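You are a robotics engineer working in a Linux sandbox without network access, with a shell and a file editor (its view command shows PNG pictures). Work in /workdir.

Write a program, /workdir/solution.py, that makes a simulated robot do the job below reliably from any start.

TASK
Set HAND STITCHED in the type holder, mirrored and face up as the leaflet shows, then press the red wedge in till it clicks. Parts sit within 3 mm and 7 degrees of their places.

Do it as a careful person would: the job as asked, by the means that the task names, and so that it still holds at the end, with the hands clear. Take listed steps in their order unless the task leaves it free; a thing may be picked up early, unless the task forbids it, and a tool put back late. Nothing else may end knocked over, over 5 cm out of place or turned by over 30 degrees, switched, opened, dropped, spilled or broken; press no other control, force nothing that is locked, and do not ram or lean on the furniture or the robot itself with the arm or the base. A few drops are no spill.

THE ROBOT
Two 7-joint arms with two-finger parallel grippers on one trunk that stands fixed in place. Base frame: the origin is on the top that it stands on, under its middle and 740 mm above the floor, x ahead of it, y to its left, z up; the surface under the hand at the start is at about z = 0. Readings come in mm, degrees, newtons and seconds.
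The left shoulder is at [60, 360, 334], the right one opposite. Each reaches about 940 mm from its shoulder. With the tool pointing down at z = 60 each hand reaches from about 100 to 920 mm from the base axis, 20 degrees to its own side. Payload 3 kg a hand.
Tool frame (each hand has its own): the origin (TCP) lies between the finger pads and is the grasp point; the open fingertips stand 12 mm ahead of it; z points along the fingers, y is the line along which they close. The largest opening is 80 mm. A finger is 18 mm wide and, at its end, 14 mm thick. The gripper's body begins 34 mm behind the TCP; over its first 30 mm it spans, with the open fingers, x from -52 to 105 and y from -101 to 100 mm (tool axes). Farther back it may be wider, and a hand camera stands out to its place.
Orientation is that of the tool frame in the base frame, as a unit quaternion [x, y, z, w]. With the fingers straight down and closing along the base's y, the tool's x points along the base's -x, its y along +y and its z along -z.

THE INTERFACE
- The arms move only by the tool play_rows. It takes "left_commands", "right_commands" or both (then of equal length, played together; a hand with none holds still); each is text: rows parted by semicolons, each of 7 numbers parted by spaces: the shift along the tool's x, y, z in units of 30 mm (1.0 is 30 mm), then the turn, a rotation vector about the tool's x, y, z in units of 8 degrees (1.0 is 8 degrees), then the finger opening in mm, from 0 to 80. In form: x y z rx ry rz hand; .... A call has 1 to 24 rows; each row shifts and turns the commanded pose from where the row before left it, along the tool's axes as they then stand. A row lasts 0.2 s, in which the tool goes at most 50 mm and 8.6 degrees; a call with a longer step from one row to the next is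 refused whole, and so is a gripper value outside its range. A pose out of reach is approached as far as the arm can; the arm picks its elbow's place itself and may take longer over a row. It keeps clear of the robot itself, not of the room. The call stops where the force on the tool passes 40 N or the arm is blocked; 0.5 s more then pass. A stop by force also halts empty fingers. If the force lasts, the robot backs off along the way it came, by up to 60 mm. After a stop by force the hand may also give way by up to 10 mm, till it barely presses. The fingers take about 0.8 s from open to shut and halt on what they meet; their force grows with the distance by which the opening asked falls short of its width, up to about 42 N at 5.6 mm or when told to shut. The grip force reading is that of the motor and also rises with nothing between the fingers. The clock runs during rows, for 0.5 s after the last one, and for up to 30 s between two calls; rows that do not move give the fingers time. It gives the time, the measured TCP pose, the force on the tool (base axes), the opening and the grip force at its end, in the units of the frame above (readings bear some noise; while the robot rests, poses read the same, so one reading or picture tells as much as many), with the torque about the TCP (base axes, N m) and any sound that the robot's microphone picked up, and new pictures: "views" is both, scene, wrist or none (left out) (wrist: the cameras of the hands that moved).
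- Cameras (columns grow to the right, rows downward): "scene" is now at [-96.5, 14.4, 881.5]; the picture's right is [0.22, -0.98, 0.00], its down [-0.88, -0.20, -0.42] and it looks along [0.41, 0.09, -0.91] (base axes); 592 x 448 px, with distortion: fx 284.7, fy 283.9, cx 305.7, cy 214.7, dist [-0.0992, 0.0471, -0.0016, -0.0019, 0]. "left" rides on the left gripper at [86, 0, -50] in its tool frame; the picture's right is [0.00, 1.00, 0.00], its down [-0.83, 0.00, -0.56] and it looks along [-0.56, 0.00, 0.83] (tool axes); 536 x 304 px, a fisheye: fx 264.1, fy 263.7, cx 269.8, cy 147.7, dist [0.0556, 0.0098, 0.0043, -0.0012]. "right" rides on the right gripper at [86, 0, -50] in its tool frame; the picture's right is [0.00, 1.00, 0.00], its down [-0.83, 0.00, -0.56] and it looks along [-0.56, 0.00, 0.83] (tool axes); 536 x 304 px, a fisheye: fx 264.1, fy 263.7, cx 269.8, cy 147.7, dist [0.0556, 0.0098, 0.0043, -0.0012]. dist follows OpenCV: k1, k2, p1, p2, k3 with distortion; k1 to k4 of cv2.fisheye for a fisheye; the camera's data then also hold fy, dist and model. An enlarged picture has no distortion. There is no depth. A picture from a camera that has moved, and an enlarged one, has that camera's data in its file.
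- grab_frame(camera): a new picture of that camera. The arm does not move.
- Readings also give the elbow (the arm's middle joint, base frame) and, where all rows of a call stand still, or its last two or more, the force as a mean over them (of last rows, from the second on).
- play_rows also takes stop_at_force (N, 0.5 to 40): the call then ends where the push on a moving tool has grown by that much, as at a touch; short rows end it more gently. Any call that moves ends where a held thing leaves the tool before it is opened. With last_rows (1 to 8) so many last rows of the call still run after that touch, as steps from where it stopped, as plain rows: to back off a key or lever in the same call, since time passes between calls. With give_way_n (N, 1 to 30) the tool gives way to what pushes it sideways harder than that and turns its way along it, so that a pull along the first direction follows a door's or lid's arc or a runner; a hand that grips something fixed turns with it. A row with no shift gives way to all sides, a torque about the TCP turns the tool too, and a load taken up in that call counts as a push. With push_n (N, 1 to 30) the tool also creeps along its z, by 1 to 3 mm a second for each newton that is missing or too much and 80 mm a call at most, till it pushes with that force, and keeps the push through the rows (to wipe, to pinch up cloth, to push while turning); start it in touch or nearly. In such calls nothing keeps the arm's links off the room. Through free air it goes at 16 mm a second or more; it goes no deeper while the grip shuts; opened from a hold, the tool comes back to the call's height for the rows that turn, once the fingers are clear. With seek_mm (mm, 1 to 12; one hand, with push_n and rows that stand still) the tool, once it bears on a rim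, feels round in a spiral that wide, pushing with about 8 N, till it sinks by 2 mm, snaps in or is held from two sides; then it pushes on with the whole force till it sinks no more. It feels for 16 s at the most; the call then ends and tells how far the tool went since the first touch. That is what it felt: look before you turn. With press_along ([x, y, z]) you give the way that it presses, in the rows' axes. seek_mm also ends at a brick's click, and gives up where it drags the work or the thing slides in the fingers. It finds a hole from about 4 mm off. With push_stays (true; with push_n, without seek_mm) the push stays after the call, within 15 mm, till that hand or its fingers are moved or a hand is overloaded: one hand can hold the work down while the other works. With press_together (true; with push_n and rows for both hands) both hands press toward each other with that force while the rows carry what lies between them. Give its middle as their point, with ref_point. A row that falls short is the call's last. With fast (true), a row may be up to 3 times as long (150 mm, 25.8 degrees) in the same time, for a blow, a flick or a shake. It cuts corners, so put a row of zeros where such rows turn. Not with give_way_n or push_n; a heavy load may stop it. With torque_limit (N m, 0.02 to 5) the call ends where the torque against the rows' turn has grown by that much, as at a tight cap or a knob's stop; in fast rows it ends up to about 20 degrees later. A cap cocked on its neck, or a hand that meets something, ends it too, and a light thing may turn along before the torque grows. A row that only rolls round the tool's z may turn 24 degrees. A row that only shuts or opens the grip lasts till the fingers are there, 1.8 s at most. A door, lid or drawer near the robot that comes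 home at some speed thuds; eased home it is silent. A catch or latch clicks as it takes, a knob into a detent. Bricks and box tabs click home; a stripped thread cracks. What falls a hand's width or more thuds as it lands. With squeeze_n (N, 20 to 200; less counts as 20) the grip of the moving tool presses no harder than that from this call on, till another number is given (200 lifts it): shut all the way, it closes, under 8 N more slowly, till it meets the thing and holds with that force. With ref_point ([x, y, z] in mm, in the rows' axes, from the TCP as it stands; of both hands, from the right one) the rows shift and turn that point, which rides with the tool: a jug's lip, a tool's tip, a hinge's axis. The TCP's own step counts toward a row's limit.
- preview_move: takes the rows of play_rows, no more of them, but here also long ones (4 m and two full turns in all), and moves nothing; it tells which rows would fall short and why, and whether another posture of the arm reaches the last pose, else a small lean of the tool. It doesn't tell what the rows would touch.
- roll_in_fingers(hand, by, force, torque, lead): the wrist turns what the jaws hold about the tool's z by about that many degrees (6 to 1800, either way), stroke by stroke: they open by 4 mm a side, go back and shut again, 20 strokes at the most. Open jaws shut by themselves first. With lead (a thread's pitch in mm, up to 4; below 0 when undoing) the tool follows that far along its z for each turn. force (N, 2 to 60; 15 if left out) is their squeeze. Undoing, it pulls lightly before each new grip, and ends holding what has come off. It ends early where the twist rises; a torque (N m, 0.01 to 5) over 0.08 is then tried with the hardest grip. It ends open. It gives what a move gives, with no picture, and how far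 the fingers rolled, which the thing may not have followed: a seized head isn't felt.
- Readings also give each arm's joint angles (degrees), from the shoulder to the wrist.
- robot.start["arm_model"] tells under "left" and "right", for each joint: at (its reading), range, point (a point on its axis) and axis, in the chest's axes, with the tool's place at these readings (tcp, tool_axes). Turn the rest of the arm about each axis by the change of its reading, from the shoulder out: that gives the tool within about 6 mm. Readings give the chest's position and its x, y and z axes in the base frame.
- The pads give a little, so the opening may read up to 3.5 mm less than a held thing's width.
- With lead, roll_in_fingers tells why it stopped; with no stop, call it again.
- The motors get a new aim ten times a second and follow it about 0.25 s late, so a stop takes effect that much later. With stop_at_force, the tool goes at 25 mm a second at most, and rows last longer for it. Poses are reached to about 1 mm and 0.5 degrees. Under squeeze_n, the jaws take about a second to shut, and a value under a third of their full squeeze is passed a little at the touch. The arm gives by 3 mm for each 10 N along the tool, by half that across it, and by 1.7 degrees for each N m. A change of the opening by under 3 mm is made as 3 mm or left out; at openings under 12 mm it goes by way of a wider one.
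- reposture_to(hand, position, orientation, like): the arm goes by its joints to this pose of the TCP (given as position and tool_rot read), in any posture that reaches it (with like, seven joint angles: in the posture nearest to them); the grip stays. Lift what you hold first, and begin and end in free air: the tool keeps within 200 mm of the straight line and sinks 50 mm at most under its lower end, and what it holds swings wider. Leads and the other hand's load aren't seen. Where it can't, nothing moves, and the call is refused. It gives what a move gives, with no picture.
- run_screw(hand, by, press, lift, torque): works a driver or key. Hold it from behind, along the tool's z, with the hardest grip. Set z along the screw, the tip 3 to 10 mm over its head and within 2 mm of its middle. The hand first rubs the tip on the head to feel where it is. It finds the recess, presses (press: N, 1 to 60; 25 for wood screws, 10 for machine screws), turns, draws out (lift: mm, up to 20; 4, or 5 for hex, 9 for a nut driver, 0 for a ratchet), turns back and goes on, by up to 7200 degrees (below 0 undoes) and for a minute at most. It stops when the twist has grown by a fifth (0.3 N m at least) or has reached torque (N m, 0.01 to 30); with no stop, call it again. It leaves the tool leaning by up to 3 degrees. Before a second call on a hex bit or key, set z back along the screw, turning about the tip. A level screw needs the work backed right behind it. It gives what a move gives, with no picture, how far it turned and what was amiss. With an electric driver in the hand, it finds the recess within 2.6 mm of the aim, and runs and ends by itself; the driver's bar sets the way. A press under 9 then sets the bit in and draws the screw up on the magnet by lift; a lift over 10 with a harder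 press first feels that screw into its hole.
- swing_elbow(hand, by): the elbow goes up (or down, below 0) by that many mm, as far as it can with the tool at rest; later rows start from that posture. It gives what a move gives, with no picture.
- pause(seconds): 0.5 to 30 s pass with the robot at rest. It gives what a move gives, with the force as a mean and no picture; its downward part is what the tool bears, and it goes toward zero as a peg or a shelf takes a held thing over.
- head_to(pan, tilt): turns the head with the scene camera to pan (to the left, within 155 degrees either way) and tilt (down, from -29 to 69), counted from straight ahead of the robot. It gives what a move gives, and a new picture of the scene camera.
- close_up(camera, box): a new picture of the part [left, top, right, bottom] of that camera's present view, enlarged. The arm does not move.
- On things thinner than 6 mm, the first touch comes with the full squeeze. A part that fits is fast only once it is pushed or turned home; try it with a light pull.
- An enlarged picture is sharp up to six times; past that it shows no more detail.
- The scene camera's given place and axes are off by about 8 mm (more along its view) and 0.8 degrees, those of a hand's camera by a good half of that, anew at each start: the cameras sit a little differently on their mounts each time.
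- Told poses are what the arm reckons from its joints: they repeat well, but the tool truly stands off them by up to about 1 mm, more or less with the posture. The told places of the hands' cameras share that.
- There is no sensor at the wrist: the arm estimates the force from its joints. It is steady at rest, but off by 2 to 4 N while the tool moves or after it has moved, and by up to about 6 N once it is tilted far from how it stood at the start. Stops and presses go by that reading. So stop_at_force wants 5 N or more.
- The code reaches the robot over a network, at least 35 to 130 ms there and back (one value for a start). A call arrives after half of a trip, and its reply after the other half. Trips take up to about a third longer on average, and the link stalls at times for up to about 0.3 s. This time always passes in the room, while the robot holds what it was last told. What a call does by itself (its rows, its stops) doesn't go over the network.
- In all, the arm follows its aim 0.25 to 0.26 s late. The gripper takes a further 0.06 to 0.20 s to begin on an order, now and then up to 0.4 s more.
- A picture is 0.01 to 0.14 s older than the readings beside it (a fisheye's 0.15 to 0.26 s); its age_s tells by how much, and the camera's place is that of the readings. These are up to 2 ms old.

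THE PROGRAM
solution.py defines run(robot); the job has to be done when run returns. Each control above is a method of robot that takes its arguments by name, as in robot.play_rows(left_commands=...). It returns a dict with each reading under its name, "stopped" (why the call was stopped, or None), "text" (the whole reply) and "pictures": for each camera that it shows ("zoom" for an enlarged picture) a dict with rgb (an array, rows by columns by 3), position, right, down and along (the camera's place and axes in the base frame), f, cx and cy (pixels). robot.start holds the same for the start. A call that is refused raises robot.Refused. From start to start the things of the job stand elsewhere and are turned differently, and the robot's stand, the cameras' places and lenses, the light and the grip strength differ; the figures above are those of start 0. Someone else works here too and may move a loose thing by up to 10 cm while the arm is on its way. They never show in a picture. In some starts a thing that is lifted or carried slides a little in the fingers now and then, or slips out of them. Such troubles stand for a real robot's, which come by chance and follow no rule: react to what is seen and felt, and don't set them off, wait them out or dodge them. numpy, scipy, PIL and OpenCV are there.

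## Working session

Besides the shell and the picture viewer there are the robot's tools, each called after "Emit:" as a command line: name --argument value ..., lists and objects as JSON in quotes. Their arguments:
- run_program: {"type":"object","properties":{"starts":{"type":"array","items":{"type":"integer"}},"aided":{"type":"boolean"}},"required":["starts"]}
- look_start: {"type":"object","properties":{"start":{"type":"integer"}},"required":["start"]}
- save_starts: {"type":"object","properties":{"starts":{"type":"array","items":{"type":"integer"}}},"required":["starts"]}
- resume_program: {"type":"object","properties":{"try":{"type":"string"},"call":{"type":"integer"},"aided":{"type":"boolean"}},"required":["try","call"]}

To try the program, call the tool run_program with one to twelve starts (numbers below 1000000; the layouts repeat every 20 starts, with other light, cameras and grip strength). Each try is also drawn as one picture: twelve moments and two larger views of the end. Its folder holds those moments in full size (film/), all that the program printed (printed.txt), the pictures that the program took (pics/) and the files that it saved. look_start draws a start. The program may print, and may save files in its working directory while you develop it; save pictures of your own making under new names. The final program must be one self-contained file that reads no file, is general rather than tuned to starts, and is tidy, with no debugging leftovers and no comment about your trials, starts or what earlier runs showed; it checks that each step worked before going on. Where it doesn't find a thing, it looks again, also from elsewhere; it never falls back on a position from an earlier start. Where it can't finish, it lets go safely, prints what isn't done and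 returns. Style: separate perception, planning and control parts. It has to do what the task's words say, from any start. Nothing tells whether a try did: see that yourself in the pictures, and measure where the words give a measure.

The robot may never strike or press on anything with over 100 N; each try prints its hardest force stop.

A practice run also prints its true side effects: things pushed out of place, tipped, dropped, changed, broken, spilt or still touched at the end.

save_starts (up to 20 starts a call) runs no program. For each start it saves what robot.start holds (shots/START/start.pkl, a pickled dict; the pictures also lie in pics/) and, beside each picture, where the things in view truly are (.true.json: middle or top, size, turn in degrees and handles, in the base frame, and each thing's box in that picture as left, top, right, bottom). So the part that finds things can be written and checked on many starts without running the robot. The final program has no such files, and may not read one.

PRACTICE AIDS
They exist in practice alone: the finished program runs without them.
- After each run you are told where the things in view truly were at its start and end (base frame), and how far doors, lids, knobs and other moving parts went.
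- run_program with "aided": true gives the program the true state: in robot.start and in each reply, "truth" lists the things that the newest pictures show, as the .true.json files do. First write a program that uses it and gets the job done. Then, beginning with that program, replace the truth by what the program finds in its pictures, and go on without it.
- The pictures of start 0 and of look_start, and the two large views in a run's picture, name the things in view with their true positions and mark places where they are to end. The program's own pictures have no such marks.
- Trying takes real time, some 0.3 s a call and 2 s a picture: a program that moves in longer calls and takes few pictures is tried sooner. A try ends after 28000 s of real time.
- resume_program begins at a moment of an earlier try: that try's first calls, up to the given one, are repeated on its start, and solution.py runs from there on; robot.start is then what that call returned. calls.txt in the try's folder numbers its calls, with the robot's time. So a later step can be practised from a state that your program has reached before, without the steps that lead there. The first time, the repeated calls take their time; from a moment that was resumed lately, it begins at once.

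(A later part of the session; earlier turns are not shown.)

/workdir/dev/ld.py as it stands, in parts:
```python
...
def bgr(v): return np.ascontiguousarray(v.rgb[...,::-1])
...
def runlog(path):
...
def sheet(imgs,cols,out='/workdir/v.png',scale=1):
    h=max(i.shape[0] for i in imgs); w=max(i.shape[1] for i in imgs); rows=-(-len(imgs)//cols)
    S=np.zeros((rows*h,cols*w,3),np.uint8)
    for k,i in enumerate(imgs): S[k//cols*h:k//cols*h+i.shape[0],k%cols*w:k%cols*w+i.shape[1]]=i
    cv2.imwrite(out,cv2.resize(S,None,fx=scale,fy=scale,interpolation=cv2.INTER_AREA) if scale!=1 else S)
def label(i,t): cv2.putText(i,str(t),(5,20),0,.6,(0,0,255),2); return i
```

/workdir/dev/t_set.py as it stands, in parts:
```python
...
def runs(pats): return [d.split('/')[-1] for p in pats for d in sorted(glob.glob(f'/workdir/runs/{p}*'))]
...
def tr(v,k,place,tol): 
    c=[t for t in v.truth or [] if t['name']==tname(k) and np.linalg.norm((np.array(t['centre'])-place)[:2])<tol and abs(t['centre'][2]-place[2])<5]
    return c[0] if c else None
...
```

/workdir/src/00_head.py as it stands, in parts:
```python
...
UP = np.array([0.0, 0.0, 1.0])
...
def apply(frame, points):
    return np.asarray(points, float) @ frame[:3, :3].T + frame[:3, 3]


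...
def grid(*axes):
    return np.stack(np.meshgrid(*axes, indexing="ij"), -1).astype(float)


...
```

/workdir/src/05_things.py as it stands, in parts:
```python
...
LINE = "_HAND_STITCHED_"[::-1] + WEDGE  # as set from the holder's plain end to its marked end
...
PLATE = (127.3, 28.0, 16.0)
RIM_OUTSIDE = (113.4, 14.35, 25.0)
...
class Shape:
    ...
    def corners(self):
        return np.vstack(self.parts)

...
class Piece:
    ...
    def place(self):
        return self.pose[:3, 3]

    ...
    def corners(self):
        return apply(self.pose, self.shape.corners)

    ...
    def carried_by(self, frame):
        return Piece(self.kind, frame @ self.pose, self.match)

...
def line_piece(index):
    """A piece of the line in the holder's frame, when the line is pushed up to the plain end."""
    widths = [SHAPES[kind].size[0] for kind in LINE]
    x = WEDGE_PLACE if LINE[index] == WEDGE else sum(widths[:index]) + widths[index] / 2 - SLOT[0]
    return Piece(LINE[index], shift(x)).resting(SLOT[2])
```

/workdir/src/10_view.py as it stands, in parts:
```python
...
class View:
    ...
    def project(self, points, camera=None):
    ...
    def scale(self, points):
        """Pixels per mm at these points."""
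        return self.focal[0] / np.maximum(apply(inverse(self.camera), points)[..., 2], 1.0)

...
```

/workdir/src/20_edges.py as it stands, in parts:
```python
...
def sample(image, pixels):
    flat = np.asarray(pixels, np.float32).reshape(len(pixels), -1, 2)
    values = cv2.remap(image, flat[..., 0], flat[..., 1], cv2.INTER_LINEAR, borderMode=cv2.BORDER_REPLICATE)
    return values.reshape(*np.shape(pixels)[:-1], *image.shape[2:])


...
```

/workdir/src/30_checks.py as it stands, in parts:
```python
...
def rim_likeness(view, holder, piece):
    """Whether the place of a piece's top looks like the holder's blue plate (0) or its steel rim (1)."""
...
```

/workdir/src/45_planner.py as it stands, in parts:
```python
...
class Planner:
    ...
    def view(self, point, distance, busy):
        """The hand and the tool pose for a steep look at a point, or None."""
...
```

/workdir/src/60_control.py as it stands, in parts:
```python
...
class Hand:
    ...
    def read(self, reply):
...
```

```bash
cd /workdir && cat dev/trace.py dev/ld.py dev/sub.py dev/sum.sh dev/show.py; echo ------; cat dev/t_set.py dev/t_held.py dev/t_pc.py
```

```text
# ---------------- dev tracing (not part of the solution) ----------------
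import pickle, time as _time, traceback as _tb
np.set_printoptions(precision=1, suppress=True, linewidth=220)
_OUT = open('out.txt', 'w'); _LOG = []; _T = [0.0]; _CALL=[0]; _TRUTH=[None]; _NPIC=[0]
def P(*a): print(f'{_T[0]:6.1f} #{_CALL[0]}', *a, file=_OUT, flush=True)
def _s(x):
    if isinstance(x, Piece): return f"<{x.kind} {x.place} h{heading(x.pose):.1f} z{x.pose[2,:3]*10} m{x.match:.2f}>"
    if isinstance(x, np.ndarray) and x.shape == (4, 4): return f"[{x[:3,3]} h{heading(x):.1f} l{np.degrees(np.arcsin(np.clip(x[2,0],-1,1))):.1f}]"
    if isinstance(x, View): return f"v{getattr(x,'n','?')}"
    if isinstance(x, Carry): return f"Carry({x.cost:.2f} {x.hand} {_s(x.piece)} {_s(x.pick)} -> {_s(x.put)} {x.sets})"
    if isinstance(x, (list, tuple)): return '(' + ', '.join(map(_s, x)) + ')'
    if isinstance(x, (float, np.floating)): return f"{x:.2f}"
    if isinstance(x, Hand): return x.name
    return str(x)
def _freeze(x):
    if isinstance(x, View): return ('V', x.n, x.tool, x.mount)
    if isinstance(x, Piece): return ('P', x.kind, x.pose.copy(), x.match)
    if isinstance(x, list): return [_freeze(y) for y in x]
    if isinstance(x, tuple): return ('T', [_freeze(y) for y in x])
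    if callable(x): return None
    return x
_VIEWS=[]; _DEPTH=[0]
def _wrap(name, show=lambda a: ''):
    f = globals()[name]
    def g(*a):
        _DEPTH[0]+=1; t=_time.process_time()
        try: r = f(*a)
        finally: _DEPTH[0]-=1
        if not _DEPTH[0]:
            _LOG.append((name, [_freeze(x) for x in a], _freeze(r)))
            P('  ', name, _s(a[0]), show(a), '=>', _s(r), f'({_time.process_time()-t:.1f}s)')
        return r
    globals()[name] = g
for _n, _sh in (('fit_mount', lambda a: ''), ('spot_holder', lambda a: ''), ('spot_trays', lambda a: ''), ('fit_holder', lambda a: _s(a[1])), ('find_pieces', lambda a: ''),
                ('find_again', lambda a: _s(a[1])), ('fit_held', lambda a: _s(a[1])), ('find_set', lambda a: f'{a[2]} nominal {line_piece(a[2]).place[0]:.1f}')):
    _wrap(_n, _sh)
_look = Hand.look
def _l(self, box=None):
    v = _look(self, box); v.n = len(_VIEWS); _VIEWS.append({k: x for k, x in v.__dict__.items()}); _VIEWS[-1]['hand']=self.name; _VIEWS[-1]['truth']=_TRUTH[0]; return v
Hand.look = _l
_move = Hand.move
def _m(self, *path, **k):
    r='exc'
    try: r = _move(self, *path, **k); return r
    finally:
        e = difference(path[-1], self.tool) if path else np.zeros(6)
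        P('    move', self.name, _s(path[-1]) if path else '', len(path), k.get('stop_at_force', ''), 'err', e, 'F', self.force, 'gap', self.gap, 'q', np.round(self.joints).astype(int), r or '', self.heard)
Hand.move = _m
_next = Planner.next_carry
def _n(self, *a):
    t=_time.process_time(); r = _next(self, *a); P('PLAN', self.bench.count, _s(r), f'({_time.process_time()-t:.1f}s)'); return r
Planner.next_carry = _n
def _ti(self, *a): Exception.__init__(self, *a); P('TROUBLE', *a)
Trouble.__init__ = _ti
class _Robot:
    def __init__(s, r): s._r = r; s.start = r.start; s.Refused = r.Refused
    def __getattr__(s, n):
        def f(**k):
            r = getattr(s._r, n)(**k); _T[0] = r.get('t', _T[0]); _CALL[0]+=1; _TRUTH[0]=r.get('truth')
            if n not in('play_rows','close_up','grab_frame'): P('   ', n, r['stopped'], np.round(r[k.get('hand','left')+'_joint angles']))
            return r
        return f
_run = run
def run(robot):
    try: _run(_Robot(robot))
    except BaseException: P(_tb.format_exc()); raise
    finally:
        P('END')
        for v in _VIEWS: v['rgb']=cv2.imencode('.png',v['rgb'])[1]
        pickle.dump((_LOG, _VIEWS), open('log.pkl', 'wb'))
import glob,pickle,sys,time
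for f in sorted(glob.glob('/workdir/src/*.py')):
    exec(compile(open(f).read(),f,'exec'))
sys.path.insert(0,'/workdir')
from mont import mont
np.set_printoptions(precision=2,suppress=True,linewidth=200)
def mkview(d):
    v=View.__new__(View); v.__dict__.update(d); return v
def load(path):
    log,T=pickle.load(open(path,'rb'))
    return [(t,h,mkview(d)) for t,h,d in log],T
def bgr(v): return np.ascontiguousarray(v.rgb[...,::-1])
def survey(s): return load(glob.glob(f'/workdir/runs/01[12]_start{s}/log.pkl')[0])
def ortho(v,x0,x1,y0,y1,z,res):
    X,Y=np.meshgrid(np.arange(x1,x0,-res),np.arange(y1,y0,-res),indexing='ij')
    px=v.project(np.stack([X,Y,X*0+z],-1)).astype(np.float32)
    return cv2.remap(bgr(v),px[...,0],px[...,1],cv2.INTER_CUBIC)
def calibrated(s):
    import os
    f=f'/tmp/cal{s}.pkl'; L,T=survey(s)
    if not os.path.exists(f): pickle.dump({hh:fit_mount([v for tg,h,v in L if tg=='f80' and h==hh]) for hh in HANDS},open(f,'wb'))
    M=pickle.load(open(f,'rb'))
    for tg,h,v in L: v.mount=M[h]
    return L,T
DEBUG=False
def draw(v,pieces,img=None):
    i=bgr(v).copy() if img is None else img
    for p in pieces:
        pts,_=shown_edges(v,p,())
        for x,y in v.project(apply(p.pose,pts)): cv2.circle(i,(int(x*4),int(y*4)),3,(0,255,0),-1,cv2.LINE_AA,2)
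        x,y=v.project(p.place); cv2.putText(i,f"{p.kind}{'' if p.upright else ' L' if p.pose[2,2]>-.5 else ' D'} {p.match:.2f}",(int(x)+10,int(y)-25),0,.55,(255,255,0),2)
    return i
def runlog(path):
    L,V=pickle.load(open(sorted(glob.glob(f'/workdir/runs/{path}*/log.pkl'),key=len)[0],'rb'))
    vs=[]
    for d in V:
        d=dict(d); d['rgb']=cv2.imdecode(d['rgb'],-1); vs.append(mkview(d))
    def thaw(x):
        if isinstance(x,tuple) and x and isinstance(x[0],str):
            if x[0]=='V': return vs[x[1]].placed(x[2],x[3])
            if x[0]=='P': return Piece(*x[1:])
            if x[0]=='T': return tuple(thaw(y) for y in x[1])
        if isinstance(x,list): return [thaw(y) for y in x]
        return x
    return [(n,thaw(a),thaw(r)) for n,a,r in L],vs
def sheet(imgs,cols,out='/workdir/v.png',scale=1):
    h=max(i.shape[0] for i in imgs); w=max(i.shape[1] for i in imgs); rows=-(-len(imgs)//cols)
    S=np.zeros((rows*h,cols*w,3),np.uint8)
    for k,i in enumerate(imgs): S[k//cols*h:k//cols*h+i.shape[0],k%cols*w:k%cols*w+i.shape[1]]=i
    cv2.imwrite(out,cv2.resize(S,None,fx=scale,fy=scale,interpolation=cv2.INTER_AREA) if scale!=1 else S)
def label(i,t): cv2.putText(i,str(t),(5,20),0,.6,(0,0,255),2); return i
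def sub(p,a,b):
    p='/workdir/src/'+p; s=open(p).read(); assert s.count(a)==1,(p,a,s.count(a)); open(p,'w').write(s.replace(a,b))
def between(p,a,b,new):
    p='/workdir/src/'+p; s=open(p).read(); assert s.count(a)==1,(p,a,s.count(a)); i=s.index(a); j=s.index(b,i+1) if b else len(s); open(p,'w').write(s[:i]+new+s[j:])
#!/bin/sh
# summary of runs: plans (short), troubles, stops
for d in /workdir/runs/$1*; do echo "== $d $(cat $d/printed.txt | tail -1)"; grep -E "${2:-TROUBLE|stopped|Error|PLAN.*False|None \(.*s\)$}" $d/out.txt | sed -E 's/z\[[^]]*\]//g; s/err \[[^]]*\]//; s/  +/ /g; s/stopped in row/STOP/; s/the force on the tool changed.*/guard/' | cut -c1-${3:-200}; done
# python dev/show.py cols scale run:n,n run:n ...
exec(open('/workdir/dev/ld.py').read())
ims=[]
for arg in sys.argv[3:]:
    run,ns=arg.split(':'); L,V=runlog(run)
    for n in map(int,ns.split(',')): ims.append(label(bgr(V[n]),f'{run[4:]} v{n}'))
sheet(ims,int(sys.argv[1]),scale=float(sys.argv[2]))
------
exec(open('/workdir/dev/ld.py').read())
def runs(pats): return [d.split('/')[-1] for p in pats for d in sorted(glob.glob(f'/workdir/runs/{p}*'))]
def tname(k): return {'_':'spacer block','#':'locking wedge'}.get(k,f'letter {k.lower()} type')
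def tr(v,k,place,tol): 
    c=[t for t in v.truth or [] if t['name']==tname(k) and np.linalg.norm((np.array(t['centre'])-place)[:2])<tol and abs(t['centre'][2]-place[2])<5]
    return c[0] if c else None
if __name__=='__main__':
  logs={r:runlog(r)[0] for r in runs(sys.argv[1:])}
  for M in [FACE_MARGIN,(0.4,0.4),(0.8,0.4)]:
    FACE_MARGIN=M; glyph_bank.cache_clear()
    pos,neg,sp,sn,ag,err=[],[],[],[],[],[]
    for run,L in logs.items():
      for n,a,r in L:
        v=a[0]
        if n=='find_set':
            k=LINE[a[2]]; p=line_piece(a[2]).carried_by(a[1]); t=tr(v,k,p.place,5)
            if k in STROKES: (pos if t else neg).append((round(read_face(v,p,5.,k,(0.,)).match,2),run[4:],v.n,k))
            elif k=='_':
                (sp if t else sn).append((round(float(rim_likeness(v,a[1],line_piece(a[2]))),2),run[4:],v.n))
                f=find_set(*a[:3])
                if t and f: err.append(round(float(f.place[0]-apply(inverse(a[1]),t['centre'])[0]),1))
        if n=='find_again' and a[1].kind in STROKES and tr(v,a[1].kind,a[1].place,5): ag.append((round(read_face(v,a[1],6.,a[1].kind,(-7.5,0.,7.5)).match,2),run[4:],v.n))
    print(M,'\npos',len(pos),sorted(pos)[:5],'\nneg',sorted(neg)[-5:],'\nagain',sorted(ag)[:4])
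  print('spacer',sorted(sp)[:5],sorted(sn)[-5:],err)
exec(open('/workdir/dev/ld.py').read())
ims=[]
crop=lambda i: i[60:500,110:430]
for run in sys.argv[1:]:
  for d in sorted(glob.glob(f'/workdir/runs/{run}*')):
    L,V=runlog(d.split('/')[-1]+'/../'+d.split('/')[-1]) if 0 else runlog(d.split('/')[-1])
    for n,a,r in L:
        if n=='fit_held':
            v=a[0]; r=fit_held(*a); w=a[1].carried_by(v.tool)
            tr=''
            if v.truth:
                t=min(v.truth,key=lambda t:np.linalg.norm(np.array(t['centre'])-w.place))
                c=np.array(t['centre'])-UP*(0.75 if a[1].kind in STROKES else 3 if a[1].kind==WEDGE else 0)
                tr=(apply(inverse(v.tool),c)-a[1].place).round(1),t['tilt']
            e=difference(a[1].pose,r.pose)
            print(d[-12:],v.n,a[1].kind,(r.place-a[1].place).round(1),round(e[4],1),f'{r.match:.2f}','true',tr)
            if np.abs(r.place-a[1].place).max()>1.6 or abs(e[4])>3:
                v=v.placed(np.eye(4),v.mount); ims+=[label(crop(draw(v,[a[1]])).copy(),v.n),crop(draw(v,[r]))]
if ims: sheet(ims[:24],6)
exec(open('dev/ld.py').read())
ims=[];t0=time.time();n=0
for s in (40,48,52):
    L,T=load(f'runs/013_start{s}/log.pkl')
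    for tg,h,v in L:
        if tg not in sys.argv[1].split(','): continue
        c=v.on_level(v.size/2,14); ps=find_pieces(v,c,100 if tg=='tray' else 40,lambda p:5.0); n+=len(ps)
        ims.append(draw(v,ps)); out=''
        for p in ps:
            t=min(T,key=lambda t:np.linalg.norm(np.array(t['centre'])-p.place)); d=p.place-t['centre']
            if np.linalg.norm(d)<8: out+=f" {p.kind}/{t['name'][7]} {d[0]:.1f},{d[1]:.1f},{wrap((heading(p.pose)-t['yaw'])*SYMMETRY.get(p.kind,1))/SYMMETRY.get(p.kind,1):.0f}"
        print(s,h,out)
print(time.time()-t0,n)
mont(ims[:20],'m0.png',3 if len(ims)<10 else 5,1 if len(ims)<10 else .6)
```

```bash
cd /workdir && cat > dev/t_sp.py <<'E'
exec(open('/workdir/dev/t_set.py').read().split("if __name__")[0])
def feats(view,holder,piece):
    looks=[]
    for ys, z in ((range(-5, 6, 2), piece.corners[:, 2].max()), ((-24, -22, 22, 24), PLATE[2]), ((-12, 12), RIM_OUTSIDE[2])):
        points = grid(piece.place[0] + np.linspace(-1.0, 3.5, 6), ys, [z]).reshape(-1, 3)
        red, blue, light = sample(view.hues, view.project(apply(holder, points))).T
        looks.append([np.median(red - blue), np.median(light)])
    return np.array(looks)
ims=[]
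for run in runs(sys.argv[1:]):
    for n,a,r in runlog(run)[0]:
        if n=='find_set' and LINE[a[2]]=='_':
            v=a[0]; p=line_piece(a[2]); t=tr(v,'_',p.carried_by(a[1]).place,5)
            f=feats(v,a[1],p)
            print(run,v.n,a[2],'T' if t else '-',f.T.ravel(), round(rim_likeness(v,a[1],p),2))
            c=v.project(apply(a[1],p.place+UP*10)); s=v.scale(apply(a[1],p.place))
            i=cv2.getRectSubPix(bgr(v),(int(50*s),int(50*s)),tuple(map(float,c)))
            ims.append(label(cv2.resize(i,(180,180)),f"{run[9:]}.{v.n} {'T' if t else '-'}"))
sheet(ims[:48],8)
E
python dev/t_sp.py 017 018
```

```text
017_start0 9 0 - [-0.12 -0.12  0.    4.29  4.71  5.56] -0.23
017_start0 16 0 T [ 0.06 -0.1   0.06  5.17  4.63  5.32] 0.91
017_start0 19 0 T [ 0.04 -0.15  0.02  4.69  4.65  4.91] 0.61
017_start0 37 0 T [ 0.01 -0.11 -0.    5.42  4.61  5.5 ] 1.0
017_start0 49 0 T [ 0.01 -0.11 -0.    5.51  4.71  5.56] 1.0
017_start14 9 0 - [-0.15 -0.11  0.01  4.    4.76  5.47] -0.45
017_start14 16 0 T [ 0.01 -0.09  0.01  5.46  4.63  5.26] 1.11
017_start14 19 0 T [ 0.06 -0.08  0.03  4.68  4.41  4.98] 0.89
017_start14 26 0 T [ 0.02 -0.11  0.01  5.51  4.73  5.45] 1.06
017_start14 61 9 T [ 0.01 -0.1   0.03  5.44  4.58  5.28] 1.02
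017_start14 64 9 T [ 0.06 -0.08  0.03  4.57  4.34  5.1 ] 0.79
017_start14 71 0 T [ 0.02 -0.1   0.01  5.51  4.75  5.45] 1.07
017_start14 72 9 T [ 0.01 -0.14  0.01  5.29  4.45  5.05] 1.17
018_start0 16 0 T [ 0.06 -0.1   0.06  5.12  4.61  5.26] 0.9
018_start0 21 0 T [ 0.09 -0.15  0.03  4.71  4.62  4.78] 0.76
018_start0 49 0 T [ 0.01 -0.11  0.    5.5   4.69  5.56] 0.99
018_start0 59 0 T [ 0.01 -0.11  0.    5.51  4.69  5.56] 1.0
018_start0 75 9 T [ 0.01 -0.14  0.    5.33  4.68  5.41] 0.98
018_start0 82 0 T [ 0.01 -0.11 -0.    5.45  4.65  5.53] 0.99
018_start0 83 9 T [-0.01 -0.11 -0.    5.47  4.68  5.33] 1.07
018_start0 92 0 T [ 0.01 -0.11  0.    5.48  4.66  5.55] 0.99
018_start0 93 9 T [-0.   -0.11 -0.    5.56  4.81  5.45] 1.09
018_start14 16 0 T [ 0.01 -0.09  0.01  5.48  4.65  5.28] 1.11
018_start14 19 0 T [ 0.05 -0.08  0.03  4.61  4.36  4.89] 0.84
018_start14 52 9 T [ 0.01 -0.09  0.03  5.36  4.51  5.22] 0.99
018_start14 55 9 T [ 0.06 -0.08  0.04  4.54  4.34  5.06] 0.73
018_start14 72 14 T [-0.02 -0.2  -0.02  4.85  4.23  4.73] 1.13
018_start14 75 14 T [ 0.05 -0.21 -0.02  4.53  4.14  4.47] 1.15
018_start14 77 0 T [ 0.   -0.13 -0.    5.56  4.92  5.56] 1.0
018_start14 78 9 T [-0.04 -0.19 -0.03  5.21  4.46  4.9 ] 1.15
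018_start14 78 14 T [ 0.01 -0.2  -0.    4.9   4.27  4.69] 1.18
018_start2 16 0 T [ 0.06 -0.09  0.05  5.08  4.67  4.89] 1.06
018_start2 19 0 T [ 0.1   0.04 -0.03  4.95  5.03  5.5 ] 0.36
018_start2 26 0 T [-0.    0.02 -0.    5.56  5.15  5.56] 0.31
018_start2 48 0 T [-0.    0.02  0.    5.56  5.15  5.56] 0.3
018_start2 73 0 T [-0.03  0.02 -0.03  5.46  5.03  5.46] 0.25
018_start2 98 0 T [-0.    0.02 -0.    5.56  5.19  5.56] 0.31
018_start3 16 0 T [-0.09 -0.26 -0.08  4.96  4.45  5.04] 0.9
018_start3 23 0 T [-0.08 -0.24 -0.04  5.2   4.48  5.34] 0.82
018_start3 29 0 T [-0.08 -0.26 -0.08  4.61  4.45  4.5 ] 0.71
018_start3 51 0 T [-0.08 -0.24 -0.04  5.25  4.5   5.39] 0.82
018_start3 64 0 T [-0.08 -0.24 -0.04  5.28  4.52  5.41] 0.82
018_start3 74 0 T [-0.08 -0.23 -0.04  5.3   4.54  5.43] 0.82
```

View /workdir/v.png

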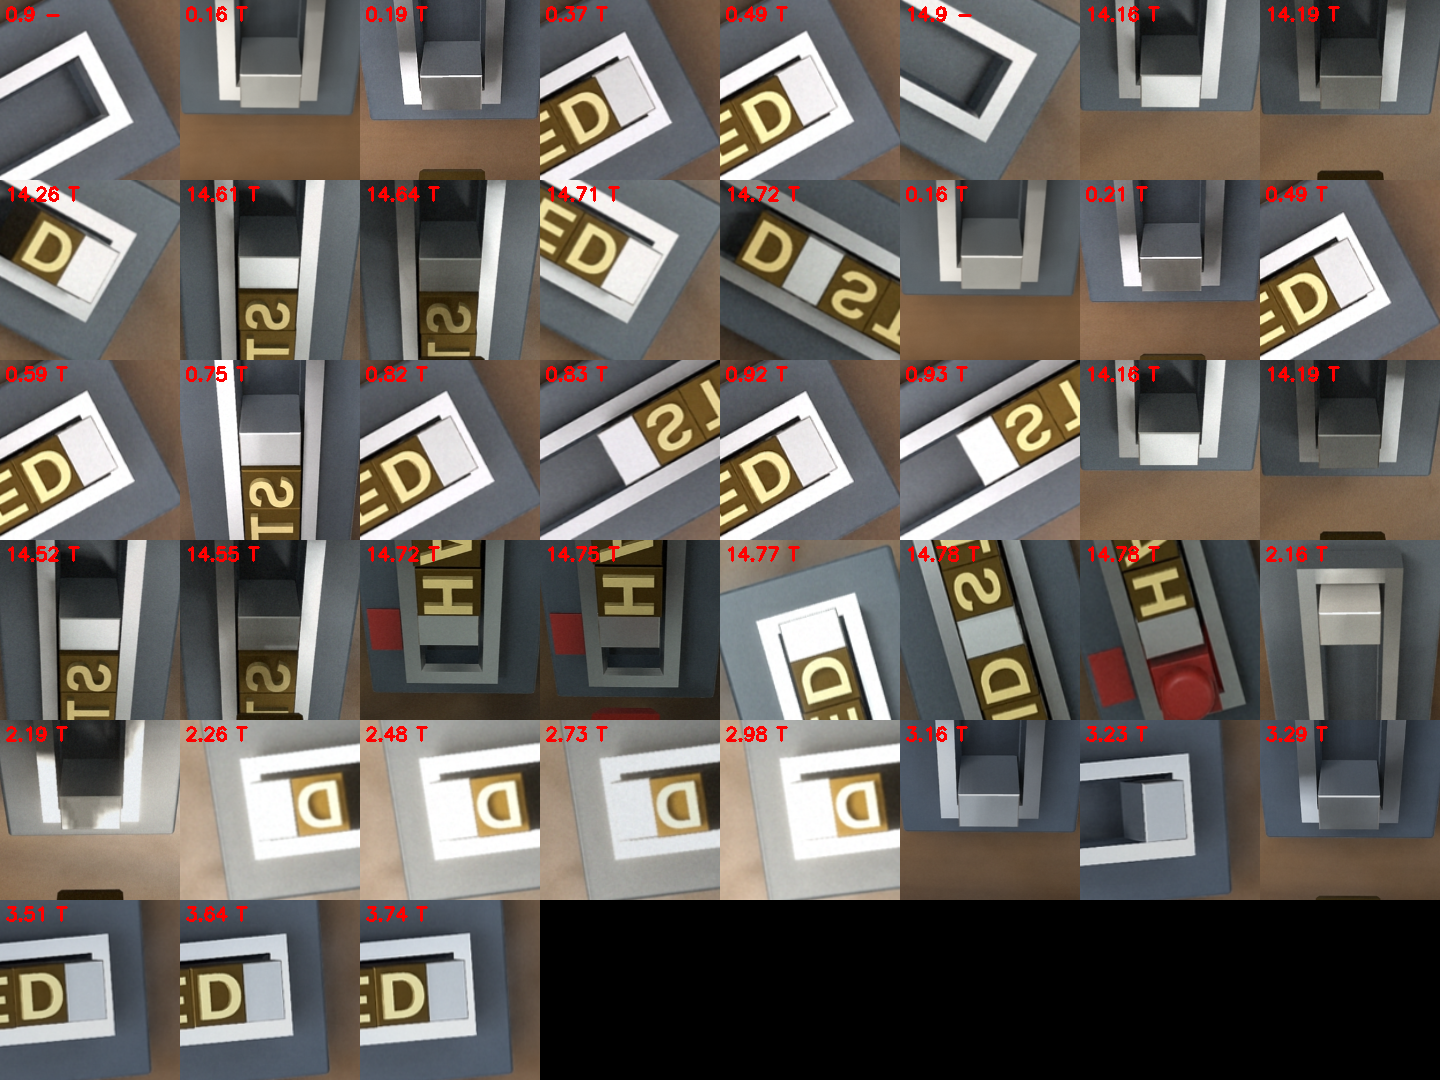

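```bash
cd /workdir && sh dev/sum.sh 018 "TROUBLE|stopped|PLAN" 230 | cut -c1-230 | head -120
```

```text
== /workdir/runs/018_start0 Not done: a type is not where it was.
 53.8 #42 PLAN 0 Carry(0.75 left <_ [ 295. -254.9 15. ] h92.3 m0.92> [[ 295. -254.9 28. ] h-87.7 l-0.0] -> [[218.4 -6.7 39. ] h179.2 l-0.0] True) (0.2s)
 83.2 #58 PLAN 1 Carry(4.15 right <D [230. 361.9 15.8] h-83.5 m0.92> [[230.1 360.4 26.3] h-173.5 l-0.0] -> [[270. 160. 21.5] h156.5 l-0.0] False) (0.7s)
 119.1 #74 PLAN 1 Carry(0.84 right <D [270.7 160.1 10.7] h-114.0 m0.79> [[269.6 157.6 23. ] h66.0 l-0.0] -> [[234.8 -7.7 39. ] h179.0 l-0.0] True) (0.1s)
 145.5 #90 PLAN 2 Carry(0.73 left <E [ 344.8 -254.9 15.8] h-90.3 m0.90> [[ 344.8 -257.6 28. ] h-90.3 l-0.0] -> [[249. -7.4 39. ] h-0.9 l-0.0] True) (0.1s)
 172.3 #106 PLAN 3 Carry(0.63 left <H [ 245.4 -254.9 15.8] h-88.9 m0.92> [[ 245.4 -252.2 28. ] h-88.9 l-0.0] -> [[263.3 -7.8 39. ] h178.8 l-0.0] True) (0.1s)
 192.6 #119 PLAN 4 Carry(0.63 left <C [ 326. -219.1 15.8] h-61.7 m0.87> [[ 327.3 -221.5 28. ] h-61.7 l-0.0] -> [[277.3 -8.2 39. ] h-0.9 l-0.0] True) (0.1s)
 212.2 #132 PLAN 5 Carry(0.58 left <T [ 295.1 -155.4 15.7] h-95.3 m0.90> [[ 294.9 -158.1 28. ] h-95.3 l-0.0] -> [[291.3 -8.4 39. ] h-1.4 l-0.0] True) (0.1s)
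 227.2 #141 move left [[293.9 -8. 39.7] h-1.1 l-0.0] 2 12.0 F [-0.7 -0.3 0.1] gap 15.0 q [ 74 20 -13 147 20 14 42] STOP 7 (left hand): guard
 231.9 #145 PLAN 6 Carry(0.47 left <I [ 344.9 -155.4 15.8] h-95.8 m0.90> [[ 345.4 -150.3 28. ] h-95.8 l-0.0] -> [[305.3 -8.2 39. ] h178.9 l-0.0] True) (0.1s)
 252.0 #158 PLAN 7 Carry(2.20 right <T [233.8 312.3 15.8] h-86.0 m0.92> [[233.8 312.3 26.5] h-176.0 l-0.0] -> [[310. 160. 21.5] h-176.0 l-0.0] False) (0.8s)
 273.7 #168 TROUBLE a piece slipped out of the fingers
 322.0 #201 PLAN 7 Carry(0.53 right <T [273.5 245.5 15.8] h-86.6 m0.93> [[273.6 242.8 28. ] h93.4 l-0.0] -> [[311.3 -8. 39. ] h179.3 l-0.0] True) (0.1s)
 343.6 #210 TROUBLE a piece slipped out of the fingers
 401.9 #248 PLAN 7 Carry(0.63 right <T [275.7 69.5 10.8] h-25.1 m0.90> [[278.1 68.3 23. ] h154.9 l-0.0] -> [[312.6 -8.1 39. ] h179.2 l-0.0] True) (0.1s)
 429.8 #264 PLAN 8 Carry(0.51 left <S [ 245.6 -155.2 15.8] h-87.7 m0.90> [[ 245.7 -157.9 28. ] h-87.7 l-0.0] -> [[326.6 -8.5 39. ] h-0.8 l-0.0] True) (0.1s)
 455.6 #280 PLAN 9 Carry(1.32 right <_ [279.8 365.7 15. ] h98.0 m0.67> [[280.4 361.5 28. ] h98.0 l-0.0] -> [[340.6 -9. 39. ] h178.6 l-0.0] True) (0.1s)
 481.6 #296 PLAN 10 Carry(0.85 left <? [337.5 270.1 15.8] h-81.6 m0.79> [[351.4 272.1 24.5] h8.4 l45.0] -> [[335.8 157.7 25.1] h158.4 l-35.0] False) (0.3s)
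 490.5 #301 TROUBLE a type is not where it was
 532.4 #334 PLAN 10 Carry(0.85 left <? [337.5 269.8 15.8] h-81.5 m0.78> [[351.4 271.8 24.5] h8.5 l45.0] -> [[335.8 157.7 25.1] h158.5 l-35.0] False) (0.3s)
 544.4 #339 TROUBLE a type is not where it was
 588.0 #372 PLAN 10 Carry(0.85 left <? [337.5 269.9 15.8] h-81.6 m0.78> [[351.4 271.9 24.5] h8.4 l45.0] -> [[335.8 157.7 25.1] h158.4 l-35.0] False) (0.3s)
 600.1 #377 TROUBLE a type is not where it was
== /workdir/runs/018_start14 The line is set and the wedge has clicked in.
 52.4 #41 PLAN 0 Carry(0.41 right <_ [362.7 303.8 15. ] h170.4 m0.81> [[362.7 303.8 28. ] h170.4 l-0.0] -> [[226.7 114.4 39. ] h136.3 l-0.0] True) (0.2s)
 79.4 #57 PLAN 1 Carry(0.32 right <D [355.5 254.3 15.8] h-94.0 m0.91> [[355.3 251.6 28. ] h86.0 l-0.0] -> [[237. 104.7 39. ] h136.4 l-0.0] True) (0.1s)
 97.8 #70 PLAN 2 Carry(2.13 left <E [ 345.4 -254.2 15.8] h-90.7 m0.89> [[ 345.3 -256.9 28. ] h-90.7 l-0.0] -> [[247.9 94.4 39. ] h-43.8 l-0.0] True) (0.1s)
 123.1 #86 PLAN 3 Carry(0.65 right <H [370.1 353. 15.8] h88.1 m0.90> [[370. 350.3 28. ] h88.1 l-0.0] -> [[258.6 83.7 39. ] h135.9 l-0.0] True) (0.1s)
 147.8 #102 PLAN 4 Carry(1.38 left <C [ 348.3 -224.3 15.8] h32.3 m0.82> [[ 350.5 -222.8 28. ] h-147.7 l-0.0] -> [[268.4 74.9 39. ] h136.3 l-0.0] True) (0.1s)
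 172.5 #118 PLAN 5 Carry(0.39 right <T [264.2 318.2 15.7] h-98.5 m0.93> [[263.8 315.5 28. ] h81.5 l-0.0] -> [[278.1 64.7 39. ] h135.9 l-0.0] True) (0.1s)
 199.4 #134 PLAN 6 Carry(0.89 left <I [ 345.1 -154.5 15.8] h-95.5 m0.85> [[ 344.6 -159.7 28. ] h-95.5 l-0.0] -> [[288.7 55.6 39. ] h-43.7 l-0.0] True) (0.1s)
 223.1 #150 PLAN 7 Carry(0.79 left <T [ 295.3 -154.6 15.8] h-95.2 m0.89> [[ 295.1 -157.2 28. ] h-95.2 l-0.0] -> [[294.8 48.9 39. ] h-44.0 l-0.0] True) (0.1s)
 240.5 #163 PLAN 8 Carry(0.68 left <S [ 245.4 -154.6 15.8] h-87.8 m0.88> [[ 245.5 -157.3 28. ] h-87.8 l-0.0] -> [[304.9 39.2 39. ] h-44.1 l-0.0] True) (0.1s)
 257.6 #176 PLAN 9 Carry(0.55 right <_ [320.7 360.2 15. ] h87.0 m0.88> [[320.5 356. 28. ] h87.0 l-0.0] -> [[315.1 29.6 39. ] h136.0 l-0.0] True) (0.1s)
 283.0 #192 PLAN 10 Carry(1.25 right <D [271.4 367.4 15.7] h-97.4 m0.86> [[271. 364.8 28. ] h82.6 l-0.0] -> [[323.2 22.2 39. ] h136.4 l-0.0] True) (0.1s)
 301.7 #205 PLAN 11 Carry(0.39 right <N [256.9 268.8 15.8] h-95.6 m0.87> [[256.6 266.1 28. ] h84.4 l-0.0] -> [[333.5 12.7 39. ] h136.3 l-0.0] True) (0.1s)
 319.7 #218 PLAN 12 Carry(0.38 right <A [306.2 261.5 15.7] h-92.4 m0.89> [[306.1 258.8 28. ] h87.6 l-0.0] -> [[343.4 2.8 39. ] h136.3 l-0.0] True) (0.1s)
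 337.9 #231 PLAN 13 Carry(0.39 left <H [ 263.6 -250.4 15.8] h4.7 m0.83> [[ 260.9 -250.6 28. ] h-175.3 l-0.0] -> [[353.6 -6.8 39. ] h-43.7 l-0.0] True) (0.1s)
 363.7 #247 PLAN 14 Carry(0.34 left <_ [ 295.4 -254.3 15. ] h92.8 m0.82> [[ 295.6 -258.5 28. ] h-87.2 l-0.0] -> [[363.4 -16.8 39. ] h-43.7 l-0.0] True) (0.1s)
 381.3 #260 PLAN 15 Carry(0.32 left <# [ 245.5 -204.6 16. ] h-5.4 m0.91> [[ 245.3 -206.3 28. ] h-95.4 l-0.0] -> [[373.6 -26.1 39. ] h-43.7 l-0.0] True) (0.1s)
 400.8 #274 move left [[372.2 -24.9 57. ] h-43.6 l-0.0] 2 6.0 F [-0.8 0.9 0.5] gap 0.0 q [ 76 24 -22 136 24 22 -10] STOP 6 (left hand): guard
== /workdir/runs/018_start2 Not done: a spacer does not go into the slot.
 55.2 #42 PLAN 0 Carry(0.38 right <_ [333.6 279.8 15. ] h170.1 m0.83> [[333.6 279.8 28. ] h170.1 l-0.0] -> [[378.6 91.7 39. ] h-173.7 l-0.0] True) (0.2s)
 83.3 #58 PLAN 1 Carry(0.36 right <D [326.4 230.5 15.7] h-95.0 m0.90> [[326.1 227.8 28. ] h85.0 l-0.0] -> [[363.2 90.5 39. ] h6.2 l-0.0] True) (0.1s)
 103.5 #71 TROUBLE the type D is not in its place
 187.6 #128 PLAN 0 Carry(1.41 right <_ [292.3 336.4 15. ] h86.2 m0.70> [[292.3 336.4 28. ] h86.2 l-0.0] -> [[379.6 92.1 39. ] h-173.7 l-0.0] True) (0.2s)
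 209.2 #140 move right [[376.1 91.4 41.2] h-173.8 l-0.0] 2 12.0 F [-0.9 -0.2 1.4] gap 15.3 q [ 34 29 19 126 -20 28 -118] STOP 5 (right hand): guard
 213.2 #145 move right [[376. 91.6 41.2] h-173.6 l-0.0] 2 12.0 F [ 0.1 -0.1 1.3] gap 15.3 q [ 34 29 20 125 -20 29 -117] STOP 5 (right hand): guard
 217.1 #150 move right [[376. 91.8 41.2] h-173.7 l-0.0] 2 12.0 F [-1.4 0.1 1.9] gap 15.3 q [ 33 29 20 126 -21 28 -117] STOP 5 (right hand): guard
 218.3 #151 TROUBLE a spacer does not go into the slot
 362.9 #225 PLAN 0 Carry(1.41 right <_ [292. 337.2 15. ] h87.3 m0.93> [[292. 337.2 28. ] h87.3 l-0.0] -> [[379.6 91.7 39. ] h-173.6 l-0.0] True) (0.2s)
 382.7 #237 move right [[375.7 91.6 40.6] h-173.6 l-0.1] 2 12.0 F [-0.1 -0.5 1.5] gap 15.3 q [ 34 29 19 125 -20 28 -118] STOP 5 (right hand): guard
 386.7 #242 move right [[375.4 91.8 40.6] h-173.6 l-0.1] 2 12.0 F [-1.8 0.3 0.2] gap 15.3 q [ 34 29 20 125 -20 28 -118] STOP 5 (right hand): guard
 390.7 #247 move right [[375.7 91.4 40.6] h-173.7 l-0.1] 2 12.0 F [-1. -0.7 0.9] gap 15.3 q [ 34 29 20 126 -21 28 -116] STOP 5 (right hand): guard
 391.9 #248 TROUBLE a spacer does not go into the slot
 534.4 #321 PLAN 0 Carry(1.41 right <_ [291.9 336.2 15. ] h88.0 m0.93> [[291.9 336.2 28. ] h88.0 l-0.0] -> [[379.7 92.2 39. ] h-173.6 l-0.0] True) (0.2s)
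 554.6 #333 move right [[375.1 91.6 40.9] h-173.7 l0.0] 2 12.0 F [ 0. -0.1 0.5] gap 15.0 q [ 35 29 19 126 -19 28 -118] STOP 5 (right hand): guard
 558.5 #338 move right [[375.2 91.7 40.9] h-173.6 l0.0] 2 12.0 F [ 0.5 -0.5 0.4] gap 15.3 q [ 34 29 19 126 -20 28 -117] STOP 5 (right hand): guard
 562.5 #343 move right [[375.4 91.5 40.9] h-173.5 l0.0] 2 12.0 F [-0.7 -0.8 1.4] gap 15.3 q [ 34 29 20 126 -20 28 -117] STOP 5 (right hand): guard
 563.6 #344 TROUBLE a spacer does not go into the slot
 714.9 #417 PLAN 0 Carry(1.41 right <_ [291.3 336.7 15. ] h88.3 m0.92> [[291.3 336.7 28. ] h88.3 l-0.0] -> [[379.7 92.1 39. ] h-173.6 l-0.0] True) (0.2s)
 734.6 #429 move right [[374.5 91.6 41.2] h-173.8 l0.1] 2 12.0 F [-0.6 -2.1 2.2] gap 15.0 q [ 35 29 19 126 -20 28 -118] STOP 4 (right hand): guard
 738.5 #434 move right [[374.4 91.4 41.2] h-173.6 l0.1] 2 12.0 F [-1. -0.2 1.6] gap 15.0 q [ 35 29 19 126 -20 28 -117] STOP 4 (right hand): guard
 742.4 #439 move right [[374.4 91.6 41.2] h-173.6 l0.1] 2 12.0 F [-1. -1.3 2.3] gap 15.3 q [ 34 29 20 126 -20 28 -117] STOP 5 (right hand): guard
 743.6 #440 TROUBLE a spacer does not go into the slot
== /workdir/runs/018_start3 Not done: the type T is not where it was.
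 53.6 #42 PLAN 0 Carry(1.47 right <_ [303.9 376.8 15. ] h95.9 m0.88> [[303.9 376.8 28. ] h95.9 l-0.0] -> [[213.9 83. 39. ] h-174.4 l-0.0] True) (0.2s)
 84.1 #58 PLAN 1 Carry(0.42 right <D [353.7 277.1 15.8] h-86.2 m0.89> [[353.9 274.4 28. ] h93.8 l-0.0] -> [[230.1 84.2 39. ] h-174.5 l-0.0] True) (0.1s)
 93.2 #63 TROUBLE a piece slipped out of the fingers
 137.3 #96 PLAN 1 Carry(0.42 right <D [351.9 283. 15.8] h-81.2 m0.91> [[352.3 280.3 28. ] h98.8 l-0.0] -> [[228.9 84.5 39. ] h-174.4 l-0.0] True) (0.1s)
 164.8 #112 PLAN 2 Carry(2.29 left <E [ 365.9 -272.6 15.7] h168.0 m0.88> [[ 365.9 -272.6 26.5] h-102.0 l-0.0] -> [[390. -60. 21.5] h-102.0 l-0.0] False) (0.7s)
 194.5 #129 PLAN 2 Carry(0.66 right <E [389.7 -60.5 10.8] h166.7 m0.71> [[387.1 -59.9 23. ] h-13.3 l-0.0] -> [[244.3 85.6 39. ] h-174.5 l-0.0] True) (0.1s)
 222.0 #146 PLAN 3 Carry(1.74 left <H [ 248. -275.7 15.8] h99.2 m0.93> [[ 247.5 -273.1 28. ] h-80.8 l-0.0] -> [[258.6 87. 39. ] h-174.4 l-0.0] True) (0.1s)
 250.4 #162 PLAN 4 Carry(1.59 left <C [ 321.6 -218.5 15.8] h163.4 m0.83> [[ 319. -217.7 28. ] h-16.6 l-0.0] -> [[273.7 88. 39. ] h-174.7 l-0.0] True) (0.1s)
 274.7 #176 PLAN 5 Carry(2.43 left <T [ 283.7 -170.3 15.8] h-87.3 m0.91> [[ 283.8 -173. 28. ] h-87.3 l-0.0] -> [[287.6 89.3 39. ] h5.4 l-0.0] True) (0.1s)
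 278.9 #179 TROUBLE the type T is not where it was
 328.3 #212 PLAN 5 Carry(1.47 left <T [ 344.4 -200.1 15.8] h-88.7 m0.89> [[ 344.5 -202.8 28. ] h-88.7 l-0.0] -> [[284.5 90. 39. ] h5.6 l-0.0] True) (0.1s)
 357.6 #228 TROUBLE the type T is not in its place
 401.9 #261 PLAN 6 Carry(2.13 left <I [ 254.7 -194. 15.8] h174.5 m0.93> [[ 254.7 -194. 26.5] h-95.5 l-0.0] -> [[410. -60. 21.5] h-125.5 l-0.0] False) (0.8s)
 420.7 #269 TROUBLE a piece slipped out of the fingers
 465.2 #302 PLAN 6 Carry(2.13 left <I [ 254. -195.3 15.8] h-8.2 m0.91> [[ 254. -195.3 26.5] h-98.2 l-0.0] -> [[410. -60. 21.5] h-128.2 l-0.0] False) (0.8s)
 498.7 #319 PLAN 6 Carry(0.48 right <I [409.2 -60.2 10.8] h141.3 m0.82> [[413.3 -63.4 23. ] h141.3 l-0.0] -> [[298.6 91.4 39. ] h-174.5 l-0.0] True) (0.1s)
 523.4 #335 PLAN 7 Carry(2.80 right <T [254.5 326.8 15.8] h-90.2 m0.90> [[254.5 325.4 26.3] h179.8 l-0.0] -> [[290. 180. 21.5] h149.8 l-0.0] False) (0.8s)
 547.3 #349 PLAN 7 Carry(0.38 right <T [290. 180.2 10.8] h-119.6 m0.78> [[288.6 177.9 23. ] h60.4 l-0.0] -> [[307.6 91.9 39. ] h-174.4 l-0.0] True) (0.1s)
 555.4 #354 TROUBLE the type T is not where it was
```

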